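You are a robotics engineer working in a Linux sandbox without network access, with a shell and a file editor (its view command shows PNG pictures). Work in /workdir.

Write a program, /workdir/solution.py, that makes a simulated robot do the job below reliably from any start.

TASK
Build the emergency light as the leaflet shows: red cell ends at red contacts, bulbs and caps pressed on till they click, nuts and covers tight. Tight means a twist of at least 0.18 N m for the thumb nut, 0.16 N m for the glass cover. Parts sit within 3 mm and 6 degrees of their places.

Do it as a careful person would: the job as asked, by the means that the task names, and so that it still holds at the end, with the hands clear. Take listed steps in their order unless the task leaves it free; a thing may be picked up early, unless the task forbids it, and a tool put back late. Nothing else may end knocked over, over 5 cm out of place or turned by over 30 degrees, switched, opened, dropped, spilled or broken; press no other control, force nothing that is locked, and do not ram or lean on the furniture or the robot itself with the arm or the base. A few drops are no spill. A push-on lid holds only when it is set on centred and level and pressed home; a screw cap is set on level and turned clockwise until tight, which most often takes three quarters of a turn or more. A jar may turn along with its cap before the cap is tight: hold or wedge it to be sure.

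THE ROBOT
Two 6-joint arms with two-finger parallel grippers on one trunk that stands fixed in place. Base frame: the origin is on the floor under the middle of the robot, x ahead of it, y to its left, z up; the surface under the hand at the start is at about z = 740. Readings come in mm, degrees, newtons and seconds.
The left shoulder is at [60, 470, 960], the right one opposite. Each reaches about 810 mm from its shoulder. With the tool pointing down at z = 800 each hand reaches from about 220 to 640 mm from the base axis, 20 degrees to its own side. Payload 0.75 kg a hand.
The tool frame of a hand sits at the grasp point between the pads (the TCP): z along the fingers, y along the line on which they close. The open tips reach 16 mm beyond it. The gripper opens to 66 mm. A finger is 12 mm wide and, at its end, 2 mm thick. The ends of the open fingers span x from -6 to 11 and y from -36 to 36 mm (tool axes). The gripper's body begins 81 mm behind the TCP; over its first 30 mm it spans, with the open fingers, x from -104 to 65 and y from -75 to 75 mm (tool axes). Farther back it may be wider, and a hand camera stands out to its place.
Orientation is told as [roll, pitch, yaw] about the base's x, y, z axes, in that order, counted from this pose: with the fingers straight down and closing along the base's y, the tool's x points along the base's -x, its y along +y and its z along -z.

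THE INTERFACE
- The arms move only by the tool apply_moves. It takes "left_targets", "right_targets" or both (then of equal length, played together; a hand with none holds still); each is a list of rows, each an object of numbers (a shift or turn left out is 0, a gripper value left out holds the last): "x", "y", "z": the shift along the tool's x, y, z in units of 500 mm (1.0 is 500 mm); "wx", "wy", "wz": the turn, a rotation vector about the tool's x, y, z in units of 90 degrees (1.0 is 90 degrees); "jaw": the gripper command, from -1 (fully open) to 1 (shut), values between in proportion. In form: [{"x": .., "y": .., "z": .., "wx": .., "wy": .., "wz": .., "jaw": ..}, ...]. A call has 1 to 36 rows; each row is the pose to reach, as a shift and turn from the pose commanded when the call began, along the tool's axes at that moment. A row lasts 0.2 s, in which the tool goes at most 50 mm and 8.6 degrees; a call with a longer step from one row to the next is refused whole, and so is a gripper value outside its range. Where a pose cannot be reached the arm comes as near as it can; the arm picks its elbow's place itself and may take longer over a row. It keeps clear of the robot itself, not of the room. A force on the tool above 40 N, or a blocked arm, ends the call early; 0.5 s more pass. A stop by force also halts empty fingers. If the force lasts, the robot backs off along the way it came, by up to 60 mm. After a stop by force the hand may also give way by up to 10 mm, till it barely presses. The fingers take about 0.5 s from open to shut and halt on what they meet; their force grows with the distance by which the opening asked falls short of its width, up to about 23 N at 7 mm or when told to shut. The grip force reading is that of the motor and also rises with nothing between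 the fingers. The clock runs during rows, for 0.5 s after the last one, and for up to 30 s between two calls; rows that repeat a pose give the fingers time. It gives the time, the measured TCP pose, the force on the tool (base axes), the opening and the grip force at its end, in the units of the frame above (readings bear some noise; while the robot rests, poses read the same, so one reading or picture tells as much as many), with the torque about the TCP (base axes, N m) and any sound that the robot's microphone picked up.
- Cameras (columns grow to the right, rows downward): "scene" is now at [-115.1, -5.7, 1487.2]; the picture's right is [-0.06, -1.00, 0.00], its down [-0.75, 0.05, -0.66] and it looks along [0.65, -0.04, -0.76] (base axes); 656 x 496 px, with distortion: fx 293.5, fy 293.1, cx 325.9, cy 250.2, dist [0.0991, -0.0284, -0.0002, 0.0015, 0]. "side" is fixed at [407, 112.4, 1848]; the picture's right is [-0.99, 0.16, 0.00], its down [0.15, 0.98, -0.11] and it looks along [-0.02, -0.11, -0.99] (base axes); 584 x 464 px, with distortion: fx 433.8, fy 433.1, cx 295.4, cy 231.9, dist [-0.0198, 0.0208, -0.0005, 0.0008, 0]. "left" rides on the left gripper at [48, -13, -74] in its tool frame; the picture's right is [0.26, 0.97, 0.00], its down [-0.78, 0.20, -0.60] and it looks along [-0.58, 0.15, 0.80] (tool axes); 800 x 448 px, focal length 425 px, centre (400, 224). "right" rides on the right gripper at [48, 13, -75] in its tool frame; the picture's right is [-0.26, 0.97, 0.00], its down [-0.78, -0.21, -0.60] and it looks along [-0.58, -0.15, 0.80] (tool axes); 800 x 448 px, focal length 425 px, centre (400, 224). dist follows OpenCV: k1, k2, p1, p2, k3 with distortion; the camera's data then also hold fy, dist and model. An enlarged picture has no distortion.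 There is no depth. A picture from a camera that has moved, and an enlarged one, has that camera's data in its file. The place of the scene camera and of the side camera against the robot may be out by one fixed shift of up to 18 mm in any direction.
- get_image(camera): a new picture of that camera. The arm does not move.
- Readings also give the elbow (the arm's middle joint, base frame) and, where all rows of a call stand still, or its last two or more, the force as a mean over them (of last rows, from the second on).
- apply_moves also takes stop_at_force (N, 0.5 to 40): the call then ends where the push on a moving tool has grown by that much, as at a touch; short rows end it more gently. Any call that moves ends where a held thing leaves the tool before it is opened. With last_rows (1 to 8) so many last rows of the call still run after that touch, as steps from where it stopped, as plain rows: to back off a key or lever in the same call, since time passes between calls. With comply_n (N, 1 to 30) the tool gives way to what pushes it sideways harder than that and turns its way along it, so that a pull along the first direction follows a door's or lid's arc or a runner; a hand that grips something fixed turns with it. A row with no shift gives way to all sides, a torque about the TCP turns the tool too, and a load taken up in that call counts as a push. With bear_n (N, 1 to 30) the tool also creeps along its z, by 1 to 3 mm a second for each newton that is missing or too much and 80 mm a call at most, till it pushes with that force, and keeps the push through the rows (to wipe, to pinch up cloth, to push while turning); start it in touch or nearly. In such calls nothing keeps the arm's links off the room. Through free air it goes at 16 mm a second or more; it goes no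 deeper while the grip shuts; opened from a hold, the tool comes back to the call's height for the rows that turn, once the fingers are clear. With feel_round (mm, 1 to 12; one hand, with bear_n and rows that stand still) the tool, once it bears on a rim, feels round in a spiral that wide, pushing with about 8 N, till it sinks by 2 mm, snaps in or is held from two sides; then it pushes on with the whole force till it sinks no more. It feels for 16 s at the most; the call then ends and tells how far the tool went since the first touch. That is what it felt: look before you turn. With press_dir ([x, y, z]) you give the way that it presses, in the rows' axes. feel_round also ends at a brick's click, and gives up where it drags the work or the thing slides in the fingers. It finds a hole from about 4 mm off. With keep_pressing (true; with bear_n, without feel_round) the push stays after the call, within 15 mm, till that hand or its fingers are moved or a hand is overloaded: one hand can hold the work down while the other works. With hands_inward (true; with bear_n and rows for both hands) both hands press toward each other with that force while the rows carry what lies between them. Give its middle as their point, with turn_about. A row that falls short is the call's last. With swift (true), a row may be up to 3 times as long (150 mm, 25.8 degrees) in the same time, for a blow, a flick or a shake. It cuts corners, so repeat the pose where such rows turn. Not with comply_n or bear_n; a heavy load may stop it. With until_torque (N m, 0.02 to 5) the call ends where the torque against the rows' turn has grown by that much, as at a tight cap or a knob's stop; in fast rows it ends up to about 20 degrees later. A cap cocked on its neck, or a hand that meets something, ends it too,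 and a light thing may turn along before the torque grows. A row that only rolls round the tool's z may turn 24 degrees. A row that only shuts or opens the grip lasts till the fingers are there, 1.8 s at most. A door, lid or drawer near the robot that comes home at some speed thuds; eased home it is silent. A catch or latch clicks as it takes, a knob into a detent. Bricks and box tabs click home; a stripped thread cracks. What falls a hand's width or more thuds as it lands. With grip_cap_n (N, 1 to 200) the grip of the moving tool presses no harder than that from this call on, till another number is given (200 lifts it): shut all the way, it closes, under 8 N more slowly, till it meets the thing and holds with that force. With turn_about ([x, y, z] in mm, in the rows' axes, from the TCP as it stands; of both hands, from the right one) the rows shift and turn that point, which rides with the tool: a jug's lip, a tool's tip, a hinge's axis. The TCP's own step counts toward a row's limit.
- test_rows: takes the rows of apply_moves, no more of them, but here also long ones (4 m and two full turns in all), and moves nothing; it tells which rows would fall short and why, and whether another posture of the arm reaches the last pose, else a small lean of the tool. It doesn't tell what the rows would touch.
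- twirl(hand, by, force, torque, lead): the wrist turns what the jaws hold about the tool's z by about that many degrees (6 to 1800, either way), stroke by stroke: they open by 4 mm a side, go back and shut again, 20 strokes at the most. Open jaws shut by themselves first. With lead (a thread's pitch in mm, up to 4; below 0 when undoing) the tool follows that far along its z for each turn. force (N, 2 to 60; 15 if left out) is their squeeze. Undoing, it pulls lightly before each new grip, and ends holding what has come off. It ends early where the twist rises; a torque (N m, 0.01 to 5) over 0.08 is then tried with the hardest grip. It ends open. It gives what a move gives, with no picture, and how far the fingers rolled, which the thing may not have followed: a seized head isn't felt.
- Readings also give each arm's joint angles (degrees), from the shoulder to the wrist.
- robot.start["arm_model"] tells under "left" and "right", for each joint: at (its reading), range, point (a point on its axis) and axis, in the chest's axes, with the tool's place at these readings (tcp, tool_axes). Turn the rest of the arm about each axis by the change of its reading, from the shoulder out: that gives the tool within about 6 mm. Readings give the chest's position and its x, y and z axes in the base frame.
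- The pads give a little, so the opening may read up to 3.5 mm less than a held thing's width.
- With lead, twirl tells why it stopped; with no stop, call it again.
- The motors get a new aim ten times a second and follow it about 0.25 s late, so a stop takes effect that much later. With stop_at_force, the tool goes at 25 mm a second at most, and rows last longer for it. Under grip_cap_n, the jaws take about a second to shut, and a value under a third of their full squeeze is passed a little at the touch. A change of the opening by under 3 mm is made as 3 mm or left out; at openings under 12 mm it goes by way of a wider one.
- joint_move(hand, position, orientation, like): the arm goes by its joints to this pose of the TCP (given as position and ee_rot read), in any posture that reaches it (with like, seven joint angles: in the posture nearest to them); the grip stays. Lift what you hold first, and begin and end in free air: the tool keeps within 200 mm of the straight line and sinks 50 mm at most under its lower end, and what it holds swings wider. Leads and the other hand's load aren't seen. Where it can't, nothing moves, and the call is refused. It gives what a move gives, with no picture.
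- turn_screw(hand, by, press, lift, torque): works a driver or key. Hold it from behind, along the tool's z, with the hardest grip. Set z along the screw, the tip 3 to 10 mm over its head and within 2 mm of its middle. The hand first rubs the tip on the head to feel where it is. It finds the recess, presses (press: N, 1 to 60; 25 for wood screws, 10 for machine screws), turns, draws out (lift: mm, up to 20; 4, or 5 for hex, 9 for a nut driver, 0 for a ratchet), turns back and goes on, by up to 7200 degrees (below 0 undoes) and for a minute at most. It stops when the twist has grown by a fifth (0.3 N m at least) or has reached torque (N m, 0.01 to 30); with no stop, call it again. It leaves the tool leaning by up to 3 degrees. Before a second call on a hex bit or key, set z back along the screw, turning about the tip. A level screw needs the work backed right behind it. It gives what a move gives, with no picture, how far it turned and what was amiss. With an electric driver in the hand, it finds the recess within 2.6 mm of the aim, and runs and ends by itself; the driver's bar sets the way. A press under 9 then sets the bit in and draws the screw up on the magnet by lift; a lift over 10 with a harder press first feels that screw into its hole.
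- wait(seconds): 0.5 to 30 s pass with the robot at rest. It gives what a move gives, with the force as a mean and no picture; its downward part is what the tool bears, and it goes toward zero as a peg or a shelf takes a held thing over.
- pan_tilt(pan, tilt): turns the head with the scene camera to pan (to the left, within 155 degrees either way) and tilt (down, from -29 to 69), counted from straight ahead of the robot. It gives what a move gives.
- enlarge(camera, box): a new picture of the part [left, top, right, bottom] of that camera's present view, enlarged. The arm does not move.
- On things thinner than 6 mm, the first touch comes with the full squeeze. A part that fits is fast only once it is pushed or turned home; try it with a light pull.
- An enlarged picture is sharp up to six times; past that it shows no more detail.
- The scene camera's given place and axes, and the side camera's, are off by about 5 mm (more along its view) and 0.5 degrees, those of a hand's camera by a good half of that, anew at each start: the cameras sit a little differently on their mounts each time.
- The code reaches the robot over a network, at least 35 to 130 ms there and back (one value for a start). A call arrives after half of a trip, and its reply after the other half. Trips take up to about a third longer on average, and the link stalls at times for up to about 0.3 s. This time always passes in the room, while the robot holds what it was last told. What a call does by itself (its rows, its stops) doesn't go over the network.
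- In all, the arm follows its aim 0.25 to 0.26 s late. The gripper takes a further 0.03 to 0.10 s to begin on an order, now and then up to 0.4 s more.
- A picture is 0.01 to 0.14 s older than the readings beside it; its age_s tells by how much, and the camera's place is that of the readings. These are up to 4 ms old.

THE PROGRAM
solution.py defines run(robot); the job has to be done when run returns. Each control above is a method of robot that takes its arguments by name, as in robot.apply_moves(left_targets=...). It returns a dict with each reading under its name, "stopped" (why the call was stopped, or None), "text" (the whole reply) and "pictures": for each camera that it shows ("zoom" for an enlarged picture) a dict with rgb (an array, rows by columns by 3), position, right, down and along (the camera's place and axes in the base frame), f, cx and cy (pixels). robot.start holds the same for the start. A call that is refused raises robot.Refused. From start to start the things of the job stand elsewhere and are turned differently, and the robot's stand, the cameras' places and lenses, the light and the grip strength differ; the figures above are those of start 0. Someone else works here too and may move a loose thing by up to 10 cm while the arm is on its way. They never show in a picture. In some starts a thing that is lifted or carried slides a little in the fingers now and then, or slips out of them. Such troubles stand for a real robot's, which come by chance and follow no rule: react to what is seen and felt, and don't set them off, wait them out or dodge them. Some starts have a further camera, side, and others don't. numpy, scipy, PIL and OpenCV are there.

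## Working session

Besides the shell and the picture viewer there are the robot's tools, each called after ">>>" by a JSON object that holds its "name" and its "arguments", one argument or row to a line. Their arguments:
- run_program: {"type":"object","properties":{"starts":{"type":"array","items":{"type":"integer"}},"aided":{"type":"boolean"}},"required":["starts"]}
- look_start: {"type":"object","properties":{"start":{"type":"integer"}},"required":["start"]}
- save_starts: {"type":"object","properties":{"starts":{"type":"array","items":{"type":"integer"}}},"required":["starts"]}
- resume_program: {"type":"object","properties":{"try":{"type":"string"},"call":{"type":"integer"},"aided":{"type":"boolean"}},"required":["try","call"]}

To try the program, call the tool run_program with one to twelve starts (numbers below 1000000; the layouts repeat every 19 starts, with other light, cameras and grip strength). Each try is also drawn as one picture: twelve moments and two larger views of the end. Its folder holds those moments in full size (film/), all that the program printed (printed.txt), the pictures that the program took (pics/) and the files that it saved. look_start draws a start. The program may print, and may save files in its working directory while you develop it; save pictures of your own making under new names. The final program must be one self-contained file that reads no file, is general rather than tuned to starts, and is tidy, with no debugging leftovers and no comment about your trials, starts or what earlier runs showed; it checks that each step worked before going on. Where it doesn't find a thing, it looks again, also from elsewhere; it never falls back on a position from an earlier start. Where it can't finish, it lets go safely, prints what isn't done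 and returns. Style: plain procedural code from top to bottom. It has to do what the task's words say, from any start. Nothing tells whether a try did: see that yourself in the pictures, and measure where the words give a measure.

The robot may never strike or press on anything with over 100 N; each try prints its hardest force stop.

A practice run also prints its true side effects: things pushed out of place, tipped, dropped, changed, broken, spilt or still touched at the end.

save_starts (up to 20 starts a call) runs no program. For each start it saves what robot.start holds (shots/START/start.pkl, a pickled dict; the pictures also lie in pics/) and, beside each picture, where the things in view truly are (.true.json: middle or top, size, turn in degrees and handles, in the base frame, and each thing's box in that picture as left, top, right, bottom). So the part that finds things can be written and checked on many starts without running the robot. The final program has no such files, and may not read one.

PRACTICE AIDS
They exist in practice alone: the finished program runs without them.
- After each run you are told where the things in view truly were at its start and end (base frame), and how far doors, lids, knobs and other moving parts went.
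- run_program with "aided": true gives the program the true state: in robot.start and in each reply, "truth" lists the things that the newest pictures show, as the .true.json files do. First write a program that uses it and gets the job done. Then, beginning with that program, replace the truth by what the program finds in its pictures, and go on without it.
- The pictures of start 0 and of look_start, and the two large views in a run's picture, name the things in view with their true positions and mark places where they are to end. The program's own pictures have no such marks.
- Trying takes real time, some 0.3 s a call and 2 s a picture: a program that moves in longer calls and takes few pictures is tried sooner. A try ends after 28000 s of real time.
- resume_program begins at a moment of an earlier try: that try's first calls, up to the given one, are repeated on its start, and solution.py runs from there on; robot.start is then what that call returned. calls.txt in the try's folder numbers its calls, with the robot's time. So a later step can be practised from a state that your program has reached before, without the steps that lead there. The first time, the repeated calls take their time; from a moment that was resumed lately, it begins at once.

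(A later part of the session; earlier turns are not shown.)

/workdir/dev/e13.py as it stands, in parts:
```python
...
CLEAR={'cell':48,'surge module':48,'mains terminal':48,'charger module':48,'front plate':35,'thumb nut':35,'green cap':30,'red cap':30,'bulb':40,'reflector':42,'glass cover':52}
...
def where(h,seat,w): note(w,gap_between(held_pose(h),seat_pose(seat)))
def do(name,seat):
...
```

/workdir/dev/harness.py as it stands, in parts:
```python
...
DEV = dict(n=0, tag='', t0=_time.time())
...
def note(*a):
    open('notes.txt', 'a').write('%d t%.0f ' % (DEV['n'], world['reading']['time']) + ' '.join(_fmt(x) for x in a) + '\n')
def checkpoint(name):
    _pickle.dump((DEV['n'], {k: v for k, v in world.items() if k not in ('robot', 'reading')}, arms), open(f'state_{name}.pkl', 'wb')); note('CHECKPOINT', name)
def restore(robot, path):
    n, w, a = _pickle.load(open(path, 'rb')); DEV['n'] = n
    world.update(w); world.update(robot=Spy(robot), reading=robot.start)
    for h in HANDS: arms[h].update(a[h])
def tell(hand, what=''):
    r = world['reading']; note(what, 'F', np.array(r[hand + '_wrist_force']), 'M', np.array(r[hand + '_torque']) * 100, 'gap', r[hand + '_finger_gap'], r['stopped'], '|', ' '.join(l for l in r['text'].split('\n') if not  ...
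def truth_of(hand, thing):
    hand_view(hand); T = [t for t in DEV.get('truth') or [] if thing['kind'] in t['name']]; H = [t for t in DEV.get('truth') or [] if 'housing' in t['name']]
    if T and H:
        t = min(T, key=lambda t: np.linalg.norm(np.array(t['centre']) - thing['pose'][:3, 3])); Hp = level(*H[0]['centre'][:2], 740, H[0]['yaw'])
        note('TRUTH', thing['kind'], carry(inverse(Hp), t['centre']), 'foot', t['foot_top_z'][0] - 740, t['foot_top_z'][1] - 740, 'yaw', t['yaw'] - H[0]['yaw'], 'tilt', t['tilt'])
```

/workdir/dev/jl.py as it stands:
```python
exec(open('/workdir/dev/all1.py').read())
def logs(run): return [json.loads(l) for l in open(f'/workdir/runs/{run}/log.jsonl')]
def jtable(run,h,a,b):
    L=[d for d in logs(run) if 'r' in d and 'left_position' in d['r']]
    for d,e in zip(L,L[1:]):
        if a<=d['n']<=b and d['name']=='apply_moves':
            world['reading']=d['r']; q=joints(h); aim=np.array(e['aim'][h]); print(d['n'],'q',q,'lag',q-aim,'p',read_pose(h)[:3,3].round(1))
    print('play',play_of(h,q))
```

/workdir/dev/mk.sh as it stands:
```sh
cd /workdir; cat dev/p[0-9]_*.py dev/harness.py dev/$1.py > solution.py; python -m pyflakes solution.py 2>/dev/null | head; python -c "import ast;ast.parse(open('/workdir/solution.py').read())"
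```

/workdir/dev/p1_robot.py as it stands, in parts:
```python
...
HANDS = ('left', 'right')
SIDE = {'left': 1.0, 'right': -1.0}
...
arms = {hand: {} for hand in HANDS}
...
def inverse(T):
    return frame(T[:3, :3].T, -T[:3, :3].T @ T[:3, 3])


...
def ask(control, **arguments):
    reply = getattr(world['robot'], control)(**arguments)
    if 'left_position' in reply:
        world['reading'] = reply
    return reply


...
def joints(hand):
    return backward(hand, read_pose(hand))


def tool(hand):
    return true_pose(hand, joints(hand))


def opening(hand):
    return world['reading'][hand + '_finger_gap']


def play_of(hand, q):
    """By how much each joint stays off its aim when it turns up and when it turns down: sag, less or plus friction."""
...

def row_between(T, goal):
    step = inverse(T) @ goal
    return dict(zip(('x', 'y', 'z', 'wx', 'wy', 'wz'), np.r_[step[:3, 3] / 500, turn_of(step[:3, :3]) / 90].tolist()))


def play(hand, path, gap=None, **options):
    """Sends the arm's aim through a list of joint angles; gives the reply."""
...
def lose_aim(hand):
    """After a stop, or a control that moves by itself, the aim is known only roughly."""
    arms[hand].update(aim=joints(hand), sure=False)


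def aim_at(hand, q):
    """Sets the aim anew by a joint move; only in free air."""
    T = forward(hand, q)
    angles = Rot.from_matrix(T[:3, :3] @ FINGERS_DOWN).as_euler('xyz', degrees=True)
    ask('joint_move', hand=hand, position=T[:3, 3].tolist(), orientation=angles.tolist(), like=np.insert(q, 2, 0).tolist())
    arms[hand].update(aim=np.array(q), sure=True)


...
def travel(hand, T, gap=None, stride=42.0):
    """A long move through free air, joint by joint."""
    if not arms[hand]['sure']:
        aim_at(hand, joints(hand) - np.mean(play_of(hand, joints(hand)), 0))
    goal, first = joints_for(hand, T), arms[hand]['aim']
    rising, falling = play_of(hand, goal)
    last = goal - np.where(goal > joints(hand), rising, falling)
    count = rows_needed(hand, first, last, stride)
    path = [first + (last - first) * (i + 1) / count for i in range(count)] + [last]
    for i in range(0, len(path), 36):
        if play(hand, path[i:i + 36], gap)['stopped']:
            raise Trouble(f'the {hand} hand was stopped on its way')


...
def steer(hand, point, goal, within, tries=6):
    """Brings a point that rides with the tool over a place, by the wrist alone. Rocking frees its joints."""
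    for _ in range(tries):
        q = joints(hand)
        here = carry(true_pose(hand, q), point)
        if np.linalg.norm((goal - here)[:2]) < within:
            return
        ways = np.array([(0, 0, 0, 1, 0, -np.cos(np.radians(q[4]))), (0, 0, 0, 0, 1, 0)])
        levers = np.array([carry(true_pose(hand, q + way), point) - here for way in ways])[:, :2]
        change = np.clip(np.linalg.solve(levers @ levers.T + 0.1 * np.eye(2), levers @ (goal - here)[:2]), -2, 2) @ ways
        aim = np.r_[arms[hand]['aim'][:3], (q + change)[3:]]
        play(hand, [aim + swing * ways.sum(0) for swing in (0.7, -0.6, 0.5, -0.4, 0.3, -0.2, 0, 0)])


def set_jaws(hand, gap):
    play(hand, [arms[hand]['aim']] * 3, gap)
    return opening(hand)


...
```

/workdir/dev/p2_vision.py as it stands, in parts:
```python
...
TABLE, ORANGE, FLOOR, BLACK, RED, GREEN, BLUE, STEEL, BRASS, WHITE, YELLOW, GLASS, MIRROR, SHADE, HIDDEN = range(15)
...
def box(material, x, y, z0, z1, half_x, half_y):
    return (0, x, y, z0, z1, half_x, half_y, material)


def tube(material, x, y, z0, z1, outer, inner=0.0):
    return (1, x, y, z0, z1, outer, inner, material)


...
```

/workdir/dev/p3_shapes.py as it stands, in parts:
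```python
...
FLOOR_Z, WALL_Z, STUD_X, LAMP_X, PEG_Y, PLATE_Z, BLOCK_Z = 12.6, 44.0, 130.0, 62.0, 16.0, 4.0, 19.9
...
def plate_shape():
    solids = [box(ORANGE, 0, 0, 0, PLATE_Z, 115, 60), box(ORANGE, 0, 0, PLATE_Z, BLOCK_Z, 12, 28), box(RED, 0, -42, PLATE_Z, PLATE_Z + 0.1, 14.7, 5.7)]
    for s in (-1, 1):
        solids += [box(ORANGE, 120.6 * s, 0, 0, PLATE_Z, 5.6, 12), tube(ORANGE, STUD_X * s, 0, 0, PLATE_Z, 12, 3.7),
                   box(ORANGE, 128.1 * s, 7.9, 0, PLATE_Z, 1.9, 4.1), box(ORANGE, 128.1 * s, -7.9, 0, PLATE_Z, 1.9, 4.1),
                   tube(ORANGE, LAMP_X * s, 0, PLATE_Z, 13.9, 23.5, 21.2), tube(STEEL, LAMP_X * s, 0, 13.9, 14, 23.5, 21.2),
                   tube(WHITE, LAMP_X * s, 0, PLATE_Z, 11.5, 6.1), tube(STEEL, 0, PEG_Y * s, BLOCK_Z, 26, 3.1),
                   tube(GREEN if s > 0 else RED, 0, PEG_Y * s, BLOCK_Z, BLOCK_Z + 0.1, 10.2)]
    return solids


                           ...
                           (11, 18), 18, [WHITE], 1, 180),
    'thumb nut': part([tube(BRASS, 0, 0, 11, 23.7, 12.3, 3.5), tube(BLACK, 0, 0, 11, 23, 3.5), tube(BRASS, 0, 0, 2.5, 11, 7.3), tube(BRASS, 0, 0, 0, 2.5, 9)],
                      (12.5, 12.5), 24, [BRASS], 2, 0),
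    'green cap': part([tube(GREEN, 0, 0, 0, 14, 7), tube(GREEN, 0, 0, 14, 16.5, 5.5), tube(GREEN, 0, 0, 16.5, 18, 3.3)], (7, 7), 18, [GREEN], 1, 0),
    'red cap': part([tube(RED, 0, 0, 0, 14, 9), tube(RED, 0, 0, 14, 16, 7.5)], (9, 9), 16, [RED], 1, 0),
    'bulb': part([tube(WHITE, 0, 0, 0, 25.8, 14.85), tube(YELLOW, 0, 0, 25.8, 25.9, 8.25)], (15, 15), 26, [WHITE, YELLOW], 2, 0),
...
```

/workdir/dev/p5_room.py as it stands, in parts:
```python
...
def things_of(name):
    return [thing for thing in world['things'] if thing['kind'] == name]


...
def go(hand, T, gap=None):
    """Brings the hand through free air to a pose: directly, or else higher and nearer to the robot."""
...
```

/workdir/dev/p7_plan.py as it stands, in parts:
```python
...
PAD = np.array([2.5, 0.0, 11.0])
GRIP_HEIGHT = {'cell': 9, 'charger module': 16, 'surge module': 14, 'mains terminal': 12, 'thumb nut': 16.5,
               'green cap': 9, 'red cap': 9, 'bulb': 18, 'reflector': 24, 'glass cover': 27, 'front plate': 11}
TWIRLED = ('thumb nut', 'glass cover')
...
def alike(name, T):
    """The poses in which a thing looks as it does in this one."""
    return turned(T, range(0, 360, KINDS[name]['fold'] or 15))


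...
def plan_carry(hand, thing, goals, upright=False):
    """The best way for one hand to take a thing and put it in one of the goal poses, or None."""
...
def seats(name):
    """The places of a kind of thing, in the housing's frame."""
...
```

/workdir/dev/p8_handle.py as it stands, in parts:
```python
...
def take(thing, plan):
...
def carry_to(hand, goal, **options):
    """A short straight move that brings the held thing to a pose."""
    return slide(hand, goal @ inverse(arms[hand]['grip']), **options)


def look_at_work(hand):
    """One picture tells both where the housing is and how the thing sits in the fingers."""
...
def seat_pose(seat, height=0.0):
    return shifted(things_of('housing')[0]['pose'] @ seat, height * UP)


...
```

```bash
cd /workdir; python - <<'E'
import re
p='dev/p3_shapes.py'; s=open(p).read()
s=s.replace("box(RED, 0, -42, PLATE_Z, PLATE_Z + 0.1, 14.7, 5.7)","box(RED, 0, -42.2, PLATE_Z, PLATE_Z + 0.1, 15, 6)")
s=s.replace("PLATE_Z, 12, 3.7)","PLATE_Z, 12, 4)")
s=s.replace("tube(ORANGE, LAMP_X * s, 0, PLATE_Z, 13.9, 23.5, 21.2), tube(STEEL, LAMP_X * s, 0, 13.9, 14, 23.5, 21.2)","tube(ORANGE, LAMP_X * s, 0, PLATE_Z, 13.7, 24, 21.3), tube(STEEL, LAMP_X * s, 0, 13.7, 13.8, 24, 21.3)")
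s=s.replace("PLATE_Z, 11.5, 6.1), tube(STEEL, 0, PEG_Y * s, BLOCK_Z, 26, 3.1)","PLATE_Z, 11, 6), tube(STEEL, 0, PEG_Y * s, BLOCK_Z, 25.6, 3.4)")
s=s.replace("BLOCK_Z + 0.1, 10.2)","BLOCK_Z + 0.1, 10.4)")
s=s.replace("tube(BRASS, 0, 0, 11, 23.7, 12.3, 3.5), tube(BLACK, 0, 0, 11, 23, 3.5), tube(BRASS, 0, 0, 2.5, 11, 7.3), tube(BRASS, 0, 0, 0, 2.5, 9)],\n                      (12.5, 12.5)","tube(BRASS, 0, 0, 11, 23.3, 12.7, 3.5), tube(BLACK, 0, 0, 11, 23, 3.5), tube(BRASS, 0, 0, 2.5, 11, 7.3), tube(BRASS, 0, 0, 0, 2.5, 9)],\n                      (12.9, 12.9)")
s=s.replace("tube(GREEN, 0, 0, 0, 14, 7), tube(GREEN, 0, 0, 14, 16.5, 5.5), tube(GREEN, 0, 0, 16.5, 18, 3.3)], (7, 7)","tube(GREEN, 0, 0, 0, 14, 7.8), tube(GREEN, 0, 0, 14, 16.5, 6), tube(GREEN, 0, 0, 16.5, 18, 3.5)], (7.9, 7.9)")
s=s.replace("tube(RED, 0, 0, 0, 14, 9), tube(RED, 0, 0, 14, 16, 7.5)], (9, 9)","tube(RED, 0, 0, 0, 14, 9.4), tube(RED, 0, 0, 14, 16, 7.8)], (9.5, 9.5)")
open(p,'w').write(s)
p='dev/p1_robot.py'; s=open(p).read()
s=s.replace("""        aim = np.r_[arms[hand]['aim'][:3], (q + change)[3:]]
""","""        aim = np.r_[resting_aim(hand)[:3], (q + change)[3:]]
""")
s=s.replace("""def row_between(T, goal):""",'''def resting_aim(hand):
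    """The aim under which no joint is about to slip either way."""
    return joints(hand) - np.mean(play_of(hand, joints(hand)), 0)


def row_between(T, goal):''')
s=s.replace("aim_at(hand, joints(hand) - np.mean(play_of(hand, joints(hand)), 0))","aim_at(hand, resting_aim(hand))")
open(p,'w').write(s)
p='dev/p7_plan.py'; s=open(p).read()
s=s.replace("'thumb nut': 16.5","'thumb nut': 11").replace("'glass cover': 27","'glass cover': 24")
open(p,'w').write(s)
E
cat > dev/e14.py <<'E'
exec(open('/workdir/dev/e13.py').read().split('def do(')[0])
def roll(hand,by,step,gap=None,**o):
    n=int(np.ceil(abs(by)/step)); rows=[dict(wz=by*(i+1)/n/90) for i in range(n)]
    if gap is not None: rows=[dict(r,jaw=float(np.clip(1-gap/33,-1,1))) for r in rows]
    r=ask('apply_moves',**{hand+'_targets':rows},**o); arms[hand]['aim']=arms[hand]['aim']-np.r_[0,0,0,0,0,SIDE[hand]*by]
    if r['stopped']: lose_aim(hand)
    return r
def run(robot):
    restore(robot,'/workdir/runs/019_start18/state_plate.pkl'); name='thumb nut'; seat=seats(name)[0]
    H=things_of('housing')[0]; G=H['pose']@seat
    P=[(plan_carry(h,t,alike(name,G),name in TWIRLED),t) for h in HANDS for t in things_of(name) if 'seat' not in t]; P=[p for p in P if p[0]]
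    plan,t=min(P,key=lambda p:p[0]['cost']); h=plan['hand']; seat=inverse(H['pose'])@plan['goal']; DEV['tag']=name
    take(t,plan)
    go(h,seat_pose(seat,CLEAR[name])@inverse(arms[h]['grip'])); look_at_work(h)
    carry_to(h,seat_pose(seat,16)); where(h,seat,'low'); look_at_work(h)
    steer(h,arms[h]['grip'][:3,3],seat_pose(seat)[:3,3],.5); where(h,seat,'steered')
    carry_to(h,seat_pose(seat,5),stride=6); where(h,seat,'in'); tell(h); truth_of(h,t)
    checkpoint('on')
    play(h,[resting_aim(h)]*2)
    for k in range(12):
        r=roll(h,joints(h)[5]*SIDE[h]+155,20,until_torque=.12,grip_cap_n=8); where(h,seat,'rolled'); note('q5',joints(h)[5]); tell(h); truth_of(h,t)
        if r['stopped']: break
        set_jaws(h,plan['width']+8); roll(h,-310,24); set_jaws(h,0); set_jaws(h,0); tell(h)
    checkpoint('run')
E
sh dev/mk.sh e14
```

```text
(no output)
```

>>> {"name": "resume_program", "arguments": {
  "try": "019_start18",
  "call": 141,
  "aided": true
}}

```text
start 18: the program ran to its end; ended at 347 s after 60 calls; force stops 0; side effects: em nut1 is still touched; picture: runs/020_start18/film.png
truly, at the start (base frame, mm): emergency light housing middle [416.0, 54.0, 770.0], turned -90.0 degrees; battery cell middle [545.0, 459.0, 749.0], turned 68.0 degrees; battery cell middle [362.0, 373.0, 754.0], turned 7.0 degrees; battery cell middle [367.0, 331.0, 754.0], turned 7.0 degrees; battery cell middle [500.0, 269.0, 749.0], turned -3.0 degrees; charger module middle [418.0, 572.0, 754.0], turned -123.0 degrees; mains terminal middle [255.0, 505.0, 749.0], turned -12.0 degrees; surge module middle [572.0, 292.0, 752.0], turned -92.0 degrees; front plate middle [244.0, 114.0, 765.0], turned -87.0 degrees; spot reflector middle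 [531.0, 128.0, 757.0], turned -38.0 degrees; spot reflector middle [444.0, -235.0, 757.0], turned 27.0 degrees; thumb nut middle [296.0, 298.0, 752.0], turned -19.0 degrees; spot bulb middle [340.0, -135.0, 753.0], turned -73.0 degrees; glass cover middle [477.0, -155.0, 760.0], turned 109.0 degrees; thumb nut middle [220.0, 381.0, 752.0], turned -62.0 degrees; spot bulb middle [396.0, -159.0, 753.0], turned 90.0 degrees
truly, at the end (base frame, mm): emergency light housing middle [413.0, 56.0, 770.0], turned -87.0 degrees; battery cell middle [545.0, 459.0, 749.0], turned 68.0 degrees; battery cell middle [362.0, 373.0, 754.0], turned 7.0 degrees; battery cell middle [367.0, 331.0, 754.0], turned 7.0 degrees; battery cell middle [500.0, 269.0, 749.0], turned -3.0 degrees; charger module middle [415.0, 11.0, 766.0], turned -87.0 degrees; mains terminal middle [391.0, -28.0, 761.0], turned 92.0 degrees; surge module middle [444.0, -26.0, 764.0], turned -87.0 degrees; front plate middle [412.0, 57.0, 797.0], turned -87.0 degrees; spot reflector middle [531.0, 128.0, 757.0], turned -38.0 degrees; spot reflector middle [444.0, -235.0, 757.0], turned 27.0 degrees; thumb nut middle [407.0, 186.0, 800.0], turned -27.0 degrees; spot bulb middle [340.0, -135.0, 753.0], turned -73.0 degrees; glass cover middle [477.0, -155.0, 760.0], turned 109.0 degrees; thumb nut middle [220.0, 381.0, 752.0], turned -62.0 degrees; spot bulb middle [396.0, -159.0, 753.0], turned 90.0 degrees
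```

```bash
cd /workdir; cat runs/020_start18/notes.txt | sed 's/left joints allow[^]]*]//; s/right joints allow[^]]*]//' | cut -c1-220
```

```text
143 t246 hover thumb nut 0.69 [0.7 0.6 -0.1 0.0 -0.0 0.0]
144 t247 above [-0.4 -1.1 0.9 -0.2 -0.3 -0.1]
145 t249 down [0.8 1.7 -0.6 0.2 0.1 0.4]
146 t250 settled [0.5 0.6 -0.5 -0.2 0.2 0.1]
147 t251 closed 24.50 25.80 [-0.1 -0.2 -0.5 0.1 0.0 -0.3] 26.90
148 t252 lifted 24.50 None
149 t252 in hand 0.62 [0.1 -0.2 0.3 -0.1 -0.2 0.0]
151 t254 work 0.90 [-0.0 -0.1 -0.9 0.0 -0.0 0.1]
151 t254 in hand 0.37 [-0.1 -0.1 0.1 -0.1 -0.0 -0.0]
152 t256 low [0.3 -1.6 16.0 0.1 -0.1 0.3]
153 t256 work 0.90 [-0.1 -0.3 -0.3 -0.0 0.0 -0.3]
153 t256 in hand 0.34 [-0.1 -0.1 0.1 0.0 -0.0 0.0]
154 t258 steered [0.3 0.3 16.3 0.5 -0.3 0.7]
155 t259 in [-0.2 -0.6 5.4 -0.1 -0.1 0.1]
155 t259  F [2.4 -2.3 6.7] M [31.0 19.0 0.0] gap 24.50 None | 
156 t259 TRUTH thumb nut [-130.0 1.3 66.0] foot 54.00 78.00 yaw 71.00 tilt 0
156 t259 CHECKPOINT on
158 t263 rolled [0.3 -0.6 5.4 -0.6 -0.1 -157.9]
158 t263 q5 -154.54
158 t263  F [2.8 -3.1 -3.5] M [21.0 26.0 7.0] gap 24.80 None | 
159 t263 TRUTH thumb nut [-130.0 1.3 66.0] foot 54.00 78.00 yaw -85.00 tilt 0
163 t270  F [-0.1 1.6 -0.5] M [-8.0 0.0 5.0] gap 25.40 None | 
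164 t274 rolled [-0.2 -0.5 5.6 -0.6 -0.1 -158.0]
164 t274 q5 -154.61
164 t274  F [-1.8 1.1 -0.2] M [-11.0 -14.0 3.0] gap 25.10 None | 
165 t274 TRUTH thumb nut [-130.0 1.3 65.0] foot 53.00 77.00 yaw -26.00 tilt 0
169 t282  F [-0.5 0.6 -0.2] M [-4.0 0.0 5.0] gap 25.70 None | 
170 t286 rolled [0.0 -0.5 5.6 -0.5 -0.1 -157.7]
170 t286 q5 -154.28
170 t286  F [-5.1 4.1 -0.7] M [-32.0 -17.0 7.0] gap 25.40 None | 
171 t286 TRUTH thumb nut [-130.0 1.3 64.0] foot 52.00 76.00 yaw 26.00 tilt 0
175 t293  F [0.0 0.4 0.8] M [-1.0 9.0 2.0] gap 25.40 None | 
176 t297 rolled [-0.1 -0.4 5.5 -0.7 -0.2 -157.9]
176 t297 q5 -154.64
176 t297  F [-2.5 0.9 0.7] M [7.0 11.0 5.0] gap 25.40 None | 
177 t297 TRUTH thumb nut [-130.0 1.3 63.0] foot 51.00 75.00 yaw 77.00 tilt 0
181 t305  F [2.5 -1.8 0.3] M [22.0 30.0 2.0] gap 24.80 None | 
182 t310 rolled [-0.3 -0.3 5.4 -0.6 -0.1 -157.6]
182 t310 q5 -154.22
182 t310  F [-5.5 4.2 -0.3] M [-28.0 -23.0 5.0] gap 24.80 None | 
183 t310 TRUTH thumb nut [-130.0 1.3 62.0] foot 50.00 74.00 yaw 128.00 tilt 0
187 t318  F [-1.4 0.4 0.4] M [-10.0 -4.0 3.0] gap 25.40 None | 
188 t322 rolled [-0.5 -0.6 5.3 -0.6 -0.1 -157.7]
188 t322 q5 -154.28
188 t322  F [2.2 -3.5 -0.2] M [12.0 21.0 6.0] gap 25.10 None | 
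189 t322 TRUTH thumb nut [-130.0 1.3 61.0] foot 49.00 73.00 yaw 182.00 tilt 0
193 t329  F [-1.5 0.1 0.1] M [-9.0 -5.0 4.0] gap 25.70 None | 
194 t333 rolled [-0.1 -0.6 5.5 -0.7 -0.1 -158.2]
194 t333 q5 -154.81
194 t333  F [3.8 -2.6 -0.9] M [22.0 17.0 -1.0] gap 25.70 None | 
195 t333 TRUTH thumb nut [-130.0 1.3 60.0] foot 48.00 72.00 yaw 234.00 tilt 0
199 t341  F [2.8 -3.3 0.5] M [13.0 18.0 3.0] gap 25.40 None | 
200 t347 rolled [8.5 -1.4 8.8 1.0 -1.6 -157.5]
200 t347 q5 -154.49
200 t347  F [5.5 -4.9 -0.5] M [4.0 23.0 6.0] gap 8.70 stopped in row 16 (left hand): the held thing left the tool; the commanded pose is now the measured one |  stopped in row 16 (left hand): the held thing left the tool
201 t347 TRUTH thumb nut [-130.1 0.8 60.0] foot 48.00 72.00 yaw 60.00 tilt 0
201 t347 CHECKPOINT run
```

```bash
cd /workdir; cat >> dev/harness.py <<'E'
def restore_at(robot, run, state, call):
    restore(robot, f'/workdir/runs/{run}/state_{state}.pkl'); DEV['n'] = call
    d = next(d for d in map(_json.loads, open(f'/workdir/runs/{run}/log.jsonl')) if d['n'] == call + 1)
    for h in HANDS: arms[h]['aim'] = np.array(d['aim'][h])
E
sed -i "s/' '.join(l for l in r\['text'\].split('\\\\n') if not l.startswith(('left_', 'right_', /' '.join(l for l in r['text'].split('\\\\n') if not l.startswith(('left_', 'right_', 'left joints', 'right joints', /" dev/harness.py; grep -c "left joints" dev/harness.py
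cat > dev/e15.py <<'E'
exec(open('/workdir/dev/e14.py').read().split('def run(')[0])
def run(robot):
    restore_at(robot,'020_start18','on',199); name='thumb nut'; seat=seats(name)[0]; h='left'; t=arms[h]['held']
    play(h,[arms[h]['aim']]*4,0,grip_cap_n=200); tell(h)
    for k in range(30):
        r=roll(h,30 if k<3 else 6,12); note('q5',joints(h)[5],joints(h)[5]-arms[h]['aim'][5],np.array(r['left_torque'])*100,np.array(r['left_wrist_force']),tool(h)[:3,3],opening(h),r['stopped'],r.get('heard'))
        if k%3==2: truth_of(h,t); note('H',[(x['centre'],x['yaw']) for x in DEV['truth'] if 'housing' in x['name']])
        if r['stopped']: break
E
sh dev/mk.sh e15
```

```text
1
```

>>> {"name": "resume_program", "arguments": {
  "try": "020_start18",
  "call": 199,
  "aided": true
}}

```text
start 18: the program ran to its end; ended at 369 s after 41 calls; force stops 0; side effects: em nut1 is still touched; picture: runs/021_start18/film.png
truly, at the start (base frame, mm): emergency light housing middle [416.0, 54.0, 770.0], turned -90.0 degrees; battery cell middle [545.0, 459.0, 749.0], turned 68.0 degrees; battery cell middle [362.0, 373.0, 754.0], turned 7.0 degrees; battery cell middle [367.0, 331.0, 754.0], turned 7.0 degrees; battery cell middle [500.0, 269.0, 749.0], turned -3.0 degrees; charger module middle [418.0, 572.0, 754.0], turned -123.0 degrees; mains terminal middle [255.0, 505.0, 749.0], turned -12.0 degrees; surge module middle [572.0, 292.0, 752.0], turned -92.0 degrees; front plate middle [244.0, 114.0, 765.0], turned -87.0 degrees; spot reflector middle [531.0, 128.0, 757.0], turned -38.0 degrees; spot reflector middle [444.0, -235.0, 757.0], turned 27.0 degrees; thumb nut middle [296.0, 298.0, 752.0], turned -19.0 degrees; spot bulb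 middle [340.0, -135.0, 753.0], turned -73.0 degrees; glass cover middle [477.0, -155.0, 760.0], turned 109.0 degrees; thumb nut middle [220.0, 381.0, 752.0], turned -62.0 degrees; spot bulb middle [396.0, -159.0, 753.0], turned 90.0 degrees
truly, at the end (base frame, mm): emergency light housing middle [416.0, 55.0, 770.0], turned -89.0 degrees; battery cell middle [545.0, 459.0, 749.0], turned 68.0 degrees; battery cell middle [362.0, 373.0, 754.0], turned 7.0 degrees; battery cell middle [367.0, 331.0, 754.0], turned 7.0 degrees; battery cell middle [500.0, 269.0, 749.0], turned -3.0 degrees; front plate middle [415.0, 56.0, 797.0], turned -89.0 degrees; spot reflector middle [531.0, 128.0, 757.0], turned -38.0 degrees; spot reflector middle [444.0, -235.0, 757.0], turned 27.0 degrees; thumb nut middle [414.0, 185.0, 800.0], turned -37.0 degrees; spot bulb middle [340.0, -135.0, 753.0], turned -73.0 degrees; glass cover middle [477.0, -155.0, 760.0], turned 109.0 degrees; thumb nut middle [220.0, 381.0, 752.0], turned -62.0 degrees; spot bulb middle [396.0, -159.0, 753.0], turned 90.0 degrees; glass cover middle [526.0, -275.0, 760.0], turned 14.0 degrees; button cap middle [291.0, -65.0, 748.0], turned 99.0 degrees; pilot cap middle [314.0, -242.0, 748.0], turned -5.0 degrees
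```

```bash
cd /workdir; cat runs/021_start18/notes.txt | cut -c1-220
```

```text
200 t342  F [2.3 -2.5 -0.7] M [14.0 21.0 3.0] gap 24.80 None | 
201 t343 q5 125.14 0.21 [26.0 27.0 5.0] [2.9 -3.1 -0.2] [411.2 183.9 815.5] 24.80 None None
202 t345 q5 95.22 0.28 [31.0 32.0 -3.0] [3.0 -3.0 0.3] [411.1 183.9 815.4] 24.80 None None
203 t346 q5 65.16 0.22 [15.0 5.0 0.0] [-1.2 -0.1 0.5] [411.0 184.0 815.3] 24.80 None None
204 t346 TRUTH thumb nut [-130.0 1.3 60.0] foot 48.00 72.00 yaw 144.00 tilt 0
204 t346 H (((416.00 55.00 770.00) -89.00))
205 t347 q5 59.30 0.36 [1.0 1.0 2.0] [-0.4 0.3 -0.3] [411.0 184.0 815.3] 24.80 None None
206 t348 q5 53.43 0.49 [-3.0 -4.0 0.0] [-0.6 -0.8 -0.9] [411.0 184.0 815.3] 24.80 None None
207 t348 q5 47.13 0.19 [1.0 -6.0 3.0] [-1.5 0.3 0.0] [411.0 184.0 815.3] 24.80 None None
208 t348 TRUTH thumb nut [-130.0 1.3 60.0] foot 48.00 72.00 yaw 126.00 tilt 0
208 t348 H (((416.00 55.00 770.00) -89.00))
209 t349 q5 41.26 0.32 [1.0 -6.0 4.0] [-0.6 -0.6 -0.3] [411.0 184.0 815.2] 24.80 None None
210 t350 q5 35.38 0.44 [5.0 -4.0 8.0] [0.0 0.6 -0.7] [411.0 184.1 815.2] 24.80 None None
211 t351 q5 29.37 0.43 [5.0 -9.0 7.0] [0.4 0.3 0.3] [411.0 184.1 815.2] 24.80 None None
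212 t351 TRUTH thumb nut [-130.0 1.3 60.0] foot 48.00 72.00 yaw 108.00 tilt 0
212 t351 H (((416.00 55.00 770.00) -89.00))
213 t352 q5 23.40 0.46 [7.0 -5.0 8.0] [-0.3 0.7 0.4] [411.0 184.1 815.2] 24.80 None None
214 t352 q5 17.34 0.40 [9.0 -7.0 3.0] [0.1 0.0 0.0] [411.0 184.1 815.2] 24.80 None None
215 t353 q5 11.27 0.33 [9.0 -5.0 7.0] [-0.2 -0.6 -0.9] [411.0 184.1 815.2] 24.80 None None
216 t353 TRUTH thumb nut [-130.0 1.3 60.0] foot 48.00 72.00 yaw 90.00 tilt 0
216 t353 H (((416.00 55.00 770.00) -89.00))
217 t354 q5 5.20 0.26 [8.0 -5.0 5.0] [-0.6 0.2 -0.4] [411.0 184.2 815.1] 24.80 None None
218 t355 q5 -0.77 0.29 [25.0 13.0 10.0] [2.5 -3.0 -0.3] [411.0 184.2 815.1] 24.80 None None
219 t356 q5 -6.41 0.65 [33.0 17.0 9.0] [2.9 -3.2 0.1] [411.0 184.2 815.1] 24.80 None None
220 t356 TRUTH thumb nut [-130.0 1.3 60.0] foot 48.00 72.00 yaw 72.00 tilt 0
220 t356 H (((416.00 55.00 770.00) -89.00))
221 t357 q5 -12.17 0.89 [32.0 14.0 15.0] [3.7 -3.7 -1.0] [411.0 184.2 815.1] 24.80 None None
222 t357 q5 -17.82 1.24 [18.0 -4.0 17.0] [1.0 -0.4 0.2] [411.0 184.2 815.1] 24.80 None None
223 t358 q5 -23.10 1.96 [3.0 -7.0 18.0] [-1.6 -0.8 -0.4] [411.1 184.3 815.1] 24.80 None None
224 t358 TRUTH thumb nut [-130.0 1.3 60.0] foot 48.00 72.00 yaw 56.00 tilt 0
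224 t358 H (((416.00 55.00 770.00) -89.00))
225 t359 q5 -29.27 1.79 [3.0 -10.0 23.0] [-1.6 0.5 1.1] [411.1 184.3 815.1] 25.10 None None
226 t360 q5 -35.96 1.11 [9.0 -14.0 16.0] [-0.7 -0.5 -0.3] [411.2 184.3 815.1] 25.10 None None
227 t361 q5 -42.88 0.19 [-6.0 -12.0 1.0] [-2.4 0.4 0.5] [411.2 184.3 815.2] 24.80 None None
228 t361 TRUTH thumb nut [-130.0 1.3 60.0] foot 48.00 72.00 yaw 54.00 tilt 0
228 t361 H (((416.00 55.00 770.00) -89.00))
229 t362 q5 -47.43 1.64 [4.0 -14.0 18.0] [-1.2 1.1 0.8] [411.2 184.3 815.2] 24.50 None None
230 t363 q5 -53.01 2.05 [3.0 3.0 35.0] [-2.4 1.4 -0.6] [411.0 184.8 815.2] 24.50 None None
231 t363 q5 -59.33 1.73 [-8.0 -33.0 27.0] [-4.2 3.3 0.2] [411.1 185.9 815.2] 24.80 None None
232 t363 TRUTH thumb nut [-130.0 1.3 60.0] foot 48.00 72.00 yaw 52.00 tilt 0
232 t363 H (((416.00 55.00 770.00) -89.00))
233 t364 q5 -66.08 0.98 [-6.0 1.0 17.0] [3.4 -1.2 1.8] [411.8 187.1 815.0] 24.50 None None
234 t365 q5 -71.83 1.23 [17.0 -9.0 14.0] [-0.2 1.4 0.3] [412.7 188.3 815.2] 24.20 None None
235 t366 q5 -77.63 1.44 [-20.0 -17.0 27.0] [-7.2 7.8 0.0] [413.2 189.4 815.3] 24.20 None None
236 t366 TRUTH thumb nut [-130.0 1.3 60.0] foot 48.00 72.00 yaw 52.00 tilt 0
236 t366 H (((416.00 55.00 770.00) -89.00))
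237 t367 q5 -84.25 0.82 [32.0 16.0 10.0] [0.2 2.9 0.4] [414.4 190.6 815.1] 22.90 None None
238 t368 q5 -90.82 0.24 [-7.0 -7.0 12.0] [-1.8 6.0 -0.1] [415.6 191.5 815.3] 21.70 None None
239 t369 q5 -96.18 0.88 [-15.0 -9.0 15.0] [0.4 3.4 -0.1] [416.9 191.9 815.5] 20.80 None None
240 t369 TRUTH thumb nut [-130.0 0.3 60.0] foot 48.00 72.00 yaw 52.00 tilt 0
240 t369 H (((416.00 55.00 770.00) -89.00))
```

```bash
cd /workdir; cat > dev/e16.py <<'E'
exec(open('/workdir/dev/e14.py').read().split('def run(')[0])
def run(robot):
    restore(robot,'/workdir/runs/019_start18/state_reflector.pkl'); name='glass cover'; seat=seats(name)[1]
    H=things_of('housing')[0]; G=H['pose']@seat
    P=[(plan_carry(h,t,alike(name,G),name in TWIRLED),t) for h in HANDS for t in things_of(name) if 'seat' not in t]; P=[p for p in P if p[0]]
    plan,t=min(P,key=lambda p:p[0]['cost']); h=plan['hand']; seat=inverse(H['pose'])@plan['goal']; DEV['tag']=name
    take(t,plan)
    go(h,seat_pose(seat,CLEAR[name])@inverse(arms[h]['grip'])); look_at_work(h)
    carry_to(h,seat_pose(seat,39)); where(h,seat,'low'); look_at_work(h)
    steer(h,arms[h]['grip'][:3,3],seat_pose(seat)[:3,3],.5); where(h,seat,'steered')
    carry_to(h,seat_pose(seat,14),stride=8); where(h,seat,'lower'); look_at_work(h)
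    steer(h,arms[h]['grip'][:3,3],seat_pose(seat)[:3,3],.5); where(h,seat,'steered')
    carry_to(h,seat_pose(seat,4),stride=6); where(h,seat,'in'); tell(h); truth_of(h,t)
    checkpoint('on')
    play(h,[resting_aim(h)]*2)
    for k in range(12):
        r=roll(h,joints(h)[5]*SIDE[h]+155,20,until_torque=.1); where(h,seat,'rolled'); note('q5',joints(h)[5],joints(h)[5]-arms[h]['aim'][5]); tell(h); truth_of(h,t)
        if r['stopped']: break
        set_jaws(h,66); roll(h,-310,24); set_jaws(h,0); tell(h)
    checkpoint('run')
    for k in range(15):
        r=roll(h,4,12); r=ask('wait',seconds=.5); note('q5',joints(h)[5],joints(h)[5]-arms[h]['aim'][5],np.array(r[h+'_torque'])*100,np.array(r[h+'_wrist_force']),tool(h)[:3,3],opening(h),r['stopped'],r.get('heard'))
        if k%3==2: truth_of(h,t); note('H',[(x['centre'],x['yaw']) for x in DEV['truth'] if 'housing' in x['name']])
E
sh dev/mk.sh e16
```

```text
(no output)
```

>>> {"name": "resume_program", "arguments": {
  "try": "019_start18",
  "call": 339,
  "aided": true
}}

```text
start 18: the program ran to its end; ended at 756 s after 76 calls; force stops 0; side effects: em cover1 is still touched; picture: runs/022_start18/film.png
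truly, at the start (base frame, mm): emergency light housing middle [416.0, 54.0, 770.0], turned -90.0 degrees; battery cell middle [545.0, 459.0, 749.0], turned 68.0 degrees; battery cell middle [362.0, 373.0, 754.0], turned 7.0 degrees; battery cell middle [367.0, 331.0, 754.0], turned 7.0 degrees; battery cell middle [500.0, 269.0, 749.0], turned -3.0 degrees; charger module middle [418.0, 572.0, 754.0], turned -123.0 degrees; mains terminal middle [255.0, 505.0, 749.0], turned -12.0 degrees; surge module middle [572.0, 292.0, 752.0], turned -92.0 degrees; front plate middle [244.0, 114.0, 765.0], turned -87.0 degrees; spot reflector middle [531.0, 128.0, 757.0], turned -38.0 degrees; spot reflector middle [444.0, -235.0, 757.0], turned 27.0 degrees; thumb nut middle [296.0, 298.0, 752.0], turned -19.0 degrees; spot bulb middle [340.0, -135.0, 753.0], turned -73.0 degrees; glass cover middle [477.0, -155.0, 760.0], turned 109.0 degrees; thumb nut middle [220.0, 381.0, 752.0], turned -62.0 degrees; spot bulb middle [396.0, -159.0, 753.0], turned 90.0 degrees
truly, at the end (base frame, mm): emergency light housing middle [416.0, 55.0, 770.0], turned -89.0 degrees; battery cell middle [545.0, 459.0, 749.0], turned 68.0 degrees; battery cell middle [362.0, 373.0, 754.0], turned 7.0 degrees; battery cell middle [367.0, 331.0, 754.0], turned 7.0 degrees; battery cell middle [500.0, 269.0, 749.0], turned -3.0 degrees; front plate middle [417.0, 55.0, 797.0], turned -89.0 degrees; spot reflector middle [417.0, 117.0, 805.0], turned -53.0 degrees; spot reflector middle [419.0, -7.0, 805.0], turned 45.0 degrees; thumb nut middle [414.0, 185.0, 805.0], turned 74.0 degrees; spot bulb middle [416.0, 117.0, 801.0], turned -57.0 degrees; glass cover middle [418.0, -7.0, 808.0],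 turned -115.0 degrees; thumb nut middle [220.0, 381.0, 752.0], turned -62.0 degrees; spot bulb middle [418.0, -7.0, 801.0], turned 90.0 degrees; glass cover middle [526.0, -275.0, 760.0], turned 14.0 degrees; button cap middle [401.0, 55.0, 812.0], turned 114.0 degrees; pilot cap middle [433.0, 55.0, 813.0], turned 50.0 degrees
```

```bash
cd /workdir; cat runs/022_start18/notes.txt | cut -c1-220
```

```text
341 t662 hover glass cover 0.94 [0.7 -0.3 0.2 0.1 -0.1 0.0]
342 t663 above [0.8 -0.4 2.4 0.0 -0.1 -0.2]
343 t664 down [-0.4 -0.1 -1.7 -0.1 -0.1 -0.1]
343 t664 settled [-0.4 -0.1 -1.7 -0.1 -0.1 -0.1]
344 t665 closed 55.20 57.00 [-0.2 -0.3 -1.8 -0.0 -0.2 0.0] 26.50
345 t667 lifted 55.20 None
346 t667 in hand 0.90 [-0.1 0.2 0.3 0.1 -0.6 -0.0]
346 t667 route 2 19.90
349 t670 work 0.95 [-0.5 0.2 -0.6 0.1 0.3 0.2]
349 t670 in hand 0.93 [0.1 0.0 -0.0 -0.1 0.0 -0.0]
350 t671 low [-0.0 -1.8 34.2 -0.4 0.3 -0.2]
351 t671 work 0.96 [0.5 -0.4 0.1 -0.1 0.0 -0.1]
351 t671 in hand 0.91 [-0.0 0.0 0.0 -0.0 -0.0 -0.0]
352 t673 steered [-0.2 -0.3 32.2 -0.1 0.3 -0.0]
353 t675 lower [1.0 0.1 15.9 0.2 -0.1 -0.1]
354 t675 work 0.97 [0.1 0.2 0.0 0.2 -0.1 0.1]
354 t675 in hand 0.87 [-0.1 0.0 0.0 0.0 -0.0 0.0]
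360 t688 steered [0.9 1.0 21.9 0.2 -0.0 -0.1]
361 t689 in [-0.7 -0.4 4.6 -0.0 0.1 -0.1]
361 t689  F [-1.1 -1.2 9.1] M [11.0 -5.0 -2.0] gap 55.20 None | 
362 t689 TRUTH glass cover [61.0 0.9 73.0] foot 53.00 93.00 yaw 214.00 tilt 0
362 t689 CHECKPOINT on
364 t693 rolled [-0.8 0.2 4.5 -1.5 -0.8 -150.2]
364 t693 q5 154.38 -0.65
364 t693  F [4.6 6.8 -1.5] M [32.0 3.0 3.0] gap 55.20 None | 
365 t693 TRUTH glass cover [61.0 -0.1 73.0] foot 53.00 93.00 yaw 63.00 tilt 0
368 t699  F [9.6 13.0 0.0] M [0.0 17.0 3.0] gap 56.10 None | 
369 t704 rolled [-1.5 -2.2 2.9 -1.9 -1.4 -150.3]
369 t704 q5 154.46 -0.53
369 t704  F [-6.8 -9.0 -1.0] M [27.0 -17.0 7.0] gap 55.80 None | 
370 t704 TRUTH glass cover [62.0 -1.1 71.0] foot 51.00 91.00 yaw 113.00 tilt 0
373 t710  F [16.2 22.4 1.9] M [-41.0 32.0 1.0] gap 56.10 None | 
374 t716 rolled [-1.7 -2.1 3.2 -1.9 -1.4 -150.5]
374 t716 q5 154.68 -0.28
374 t716  F [-4.4 -5.2 -3.6] M [-22.0 2.0 5.0] gap 56.10 None | 
375 t716 TRUTH glass cover [63.0 -1.1 71.0] foot 50.00 91.00 yaw 163.00 tilt 1
378 t722  F [16.6 22.1 0.8] M [-41.0 26.0 -4.0] gap 55.80 None | 
379 t726 rolled [-1.8 -1.4 3.8 -0.4 0.2 -17.6]
379 t726 q5 21.74 0.00
379 t726  F [-1.7 -1.9 0.2] M [0.0 -10.0 -24.0] gap 55.50 stopped in row 10 (right hand): the torque grew by the amount asked; the commanded pose is now the measured one | stopped in row 10 (right hand): the torque grew 
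380 t726 TRUTH glass cover [62.0 -0.1 70.0] foot 50.00 91.00 yaw -10.00 tilt 1
380 t726 CHECKPOINT run
382 t729 q5 23.08 -2.66 [-4.0 -23.0 18.0] [-7.7 -8.9 0.4] [411.0 -7.5 825.4] 55.50 None None
384 t730 q5 26.47 -3.27 [-8.0 40.0 32.0] [7.2 8.9 1.2] [411.2 -7.5 823.5] 55.50 None None
386 t732 q5 30.38 -3.36 [-5.0 42.0 31.0] [9.4 10.6 0.7] [411.3 -7.4 823.4] 55.50 None None
387 t732 TRUTH glass cover [62.0 -1.1 68.0] foot 48.00 88.00 yaw -18.00 tilt 0
387 t732 H (((416.00 55.00 770.00) -89.00))
389 t734 q5 34.21 -3.54 [25.0 38.0 31.0] [4.0 4.3 -0.9] [410.8 -7.4 823.4] 55.50 None None
391 t736 q5 38.26 -3.48 [36.0 -18.0 34.0] [-15.0 -21.6 -0.4] [410.7 -7.6 823.9] 55.50 None None
393 t738 q5 40.71 -5.03 [-10.0 37.0 67.0] [12.0 15.3 -0.4] [411.5 -7.1 823.1] 55.20 None None
394 t738 TRUTH glass cover [62.0 -1.1 68.0] foot 48.00 88.00 yaw -26.00 tilt 0
394 t738 H (((416.00 55.00 770.00) -89.00))
396 t740 q5 44.40 -5.35 [21.0 -10.0 69.0] [-12.3 -15.0 -0.6] [409.9 -7.6 823.2] 55.50 None None
398 t742 q5 47.88 -5.86 [-21.0 28.0 71.0] [14.8 17.8 1.1] [410.6 -7.3 823.0] 55.80 None None
400 t744 q5 54.48 -3.26 [-36.0 19.0 29.0] [15.0 20.1 3.1] [408.5 -6.4 823.1] 55.50 None None
401 t744 TRUTH glass cover [62.0 -0.1 68.0] foot 48.00 88.00 yaw -26.00 tilt 0
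401 t744 H (((416.00 55.00 770.00) -89.00))
403 t746 q5 57.73 -4.01 [10.0 18.0 44.0] [7.7 11.0 0.3] [407.4 -5.8 823.1] 54.90 None None
405 t748 q5 60.86 -4.88 [33.0 -7.0 56.0] [-3.4 -4.9 1.0] [405.9 -5.1 823.3] 54.90 None None
407 t750 q5 65.63 -4.11 [30.0 -13.0 42.0] [-16.5 -23.6 -0.2] [404.0 -4.5 823.8] 53.90 None None
408 t750 TRUTH glass cover [62.0 0.9 68.0] foot 48.00 88.00 yaw -26.00 tilt 0
408 t750 H (((416.00 55.00 770.00) -89.00))
410 t752 q5 71.34 -2.40 [37.0 2.0 15.0] [-8.1 -8.3 0.5] [401.9 -2.3 823.6] 52.10 None None
412 t754 q5 75.59 -2.16 [-50.0 34.0 11.0] [12.1 21.1 3.8] [400.6 -1.2 823.5] 51.10 None None
414 t756 q5 77.88 -3.86 [-12.0 31.0 34.0] [9.9 17.3 2.6] [400.0 -0.3 823.6] 50.50 None None
415 t756 TRUTH glass cover [62.0 0.9 68.0] foot 48.00 88.00 yaw -26.00 tilt 0
415 t756 H (((416.00 55.00 770.00) -89.00))
```

```bash
cd /workdir; cat > dev/t23.py <<'E'
exec(open('dev/jl.py').read())
jtable(sys.argv[1],sys.argv[2],int(sys.argv[3]),int(sys.argv[4]))
E
python dev/t23.py 022_start18 right 347 379
```

```text
347 q [46.17 48.47 49.08 -2.11 81.3   4.29] lag [ 0.02  0.58  0.9   0.04 -0.22 -0.08] p [456.9 -67.1 875.4]
348 q [54.04 57.27 32.8  -1.79 88.87  4.58] lag [ 0.24 -0.05  1.97  0.08 -0.72 -0.04] p [410.5   2.5 872.2]
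350 q [53.54 58.27 34.   -1.86 86.96  4.24] lag [0.14 0.39 0.44 0.09 0.02 0.22] p [415.2  -0.2 855.7]
352 q [53.54 58.53 33.83 -1.77 86.77  4.25] lag [ 0.01  1.58  0.28 -0.02  0.11  0.01] p [415.4   0.7 853.9]
353 q [53.53 58.57 36.87 -1.91 83.2   4.26] lag [-0.11  0.67  0.02  0.09  0.15 -0.01] p [416.3   0.9 837.7]
355 q [53.52 58.49 37.23 -1.92 82.81  4.27] lag [-0.01  1.24  0.82 -0.2  -0.5   0.03] p [416.4   0.9 836.6]
356 q [53.52 58.62 37.28 -1.61 82.71  4.23] lag [-0.    1.44  0.5   0.09 -0.24 -0.01] p [415.5   1.4 835. ]
357 q [53.55 58.59 36.89 -1.71 83.15  4.26] lag [ 0.03  1.28  0.05 -0.02  0.34  0.02] p [415.6   1.5 837.4]
358 q [53.54 58.62 37.12 -1.92 82.9   4.28] lag [-0.01  1.34  0.68 -0.14 -0.37  0.01] p [416.2   0.9 835.9]
359 q [53.5  58.68 36.47 -1.63 83.16  4.2 ] lag [-0.03  1.38 -0.19  0.11  0.16 -0.05] p [416.6   2.5 838.6]
360 q [53.56 58.54 35.8  -1.82 84.19  4.24] lag [ 0.05  1.17 -0.22 -0.16  0.52  0.04] p [416.3   1.9 843.6]
361 q [53.59 58.76 38.68 -1.81 81.29  4.27] lag [0.01 0.16 0.07 0.03 0.51 0.17] p [414.8   0.6 826.3]
363 q [53.6  58.73 38.51 -1.81 81.59  4.26] lag [ 0.    1.28  0.29 -0.02  0.25 -0.03] p [414.6   0.4 827.5]
364 q [ 53.64  58.95  38.32  -1.65  81.28 154.38] lag [ 0.05  1.51  0.09  0.14 -0.06 -0.65] p [414.6   2.1 826.2]
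366 q [ 53.64  58.88  38.46  -1.66  81.22 154.78] lag [ 0.05  1.43  0.23  0.13 -0.12 -0.25] p [414.5   1.9 826.2]
367 q [  53.6    58.72   38.86   -1.65   81.08 -154.45] lag [ 0.01  1.28  0.63  0.14 -0.25  0.52] p [414.3   1.  825.7]
368 q [  53.57   58.82   38.68   -1.77   81.33 -154.96] lag [-0.02  1.37  0.45  0.02 -0.    0.01] p [414.7   0.3 825.7]
369 q [ 53.61  58.91  38.72  -1.78  81.41 154.46] lag [ 0.02  1.47  0.49  0.01  0.07 -0.53] p [414.    0.  824.5]
371 q [ 53.63  58.89  38.67  -1.78  81.5  154.88] lag [ 0.04  1.44  0.44  0.01  0.16 -0.11] p [413.8   0.1 825. ]
372 q [  53.65   58.85   38.89   -2.01   81.1  -154.44] lag [ 0.06  1.4   0.67 -0.22 -0.24  0.57] p [414.6   0.2 824.3]
373 q [  53.63   58.86   38.86   -1.96   81.19 -154.97] lag [ 0.04  1.41  0.64 -0.17 -0.15  0.04] p [414.5  -0.  824.3]
374 q [ 53.63  58.89  38.7   -1.78  81.45 154.68] lag [ 0.04  1.44  0.48  0.01  0.12 -0.28] p [413.8   0.1 824.8]
376 q [ 53.64  58.88  38.71  -1.83  81.33 154.91] lag [ 0.05  1.43  0.49 -0.04 -0.01 -0.05] p [414.1   0.4 824.9]
377 q [  53.63   58.89   38.95   -1.92   80.96 -154.57] lag [ 0.04  1.44  0.72 -0.13 -0.38  0.47] p [414.6   0.4 823.6]
378 q [  53.6    58.85   39.03   -1.87   81.   -154.91] lag [ 0.01  1.4   0.8  -0.08 -0.34  0.13] p [414.5  -0.  823.6]
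379 q [53.59 58.74 38.89 -1.68 81.42 21.74] lag [0. 0. 0. 0. 0. 0.] p [413.7  -0.2 825.4]
play (array([-0.1 ,  0.33,  0.1 , -0.2 , -0.22, -0.22]), array([0.1 , 2.29, 0.8 , 0.15, 0.12, 0.18]))
```

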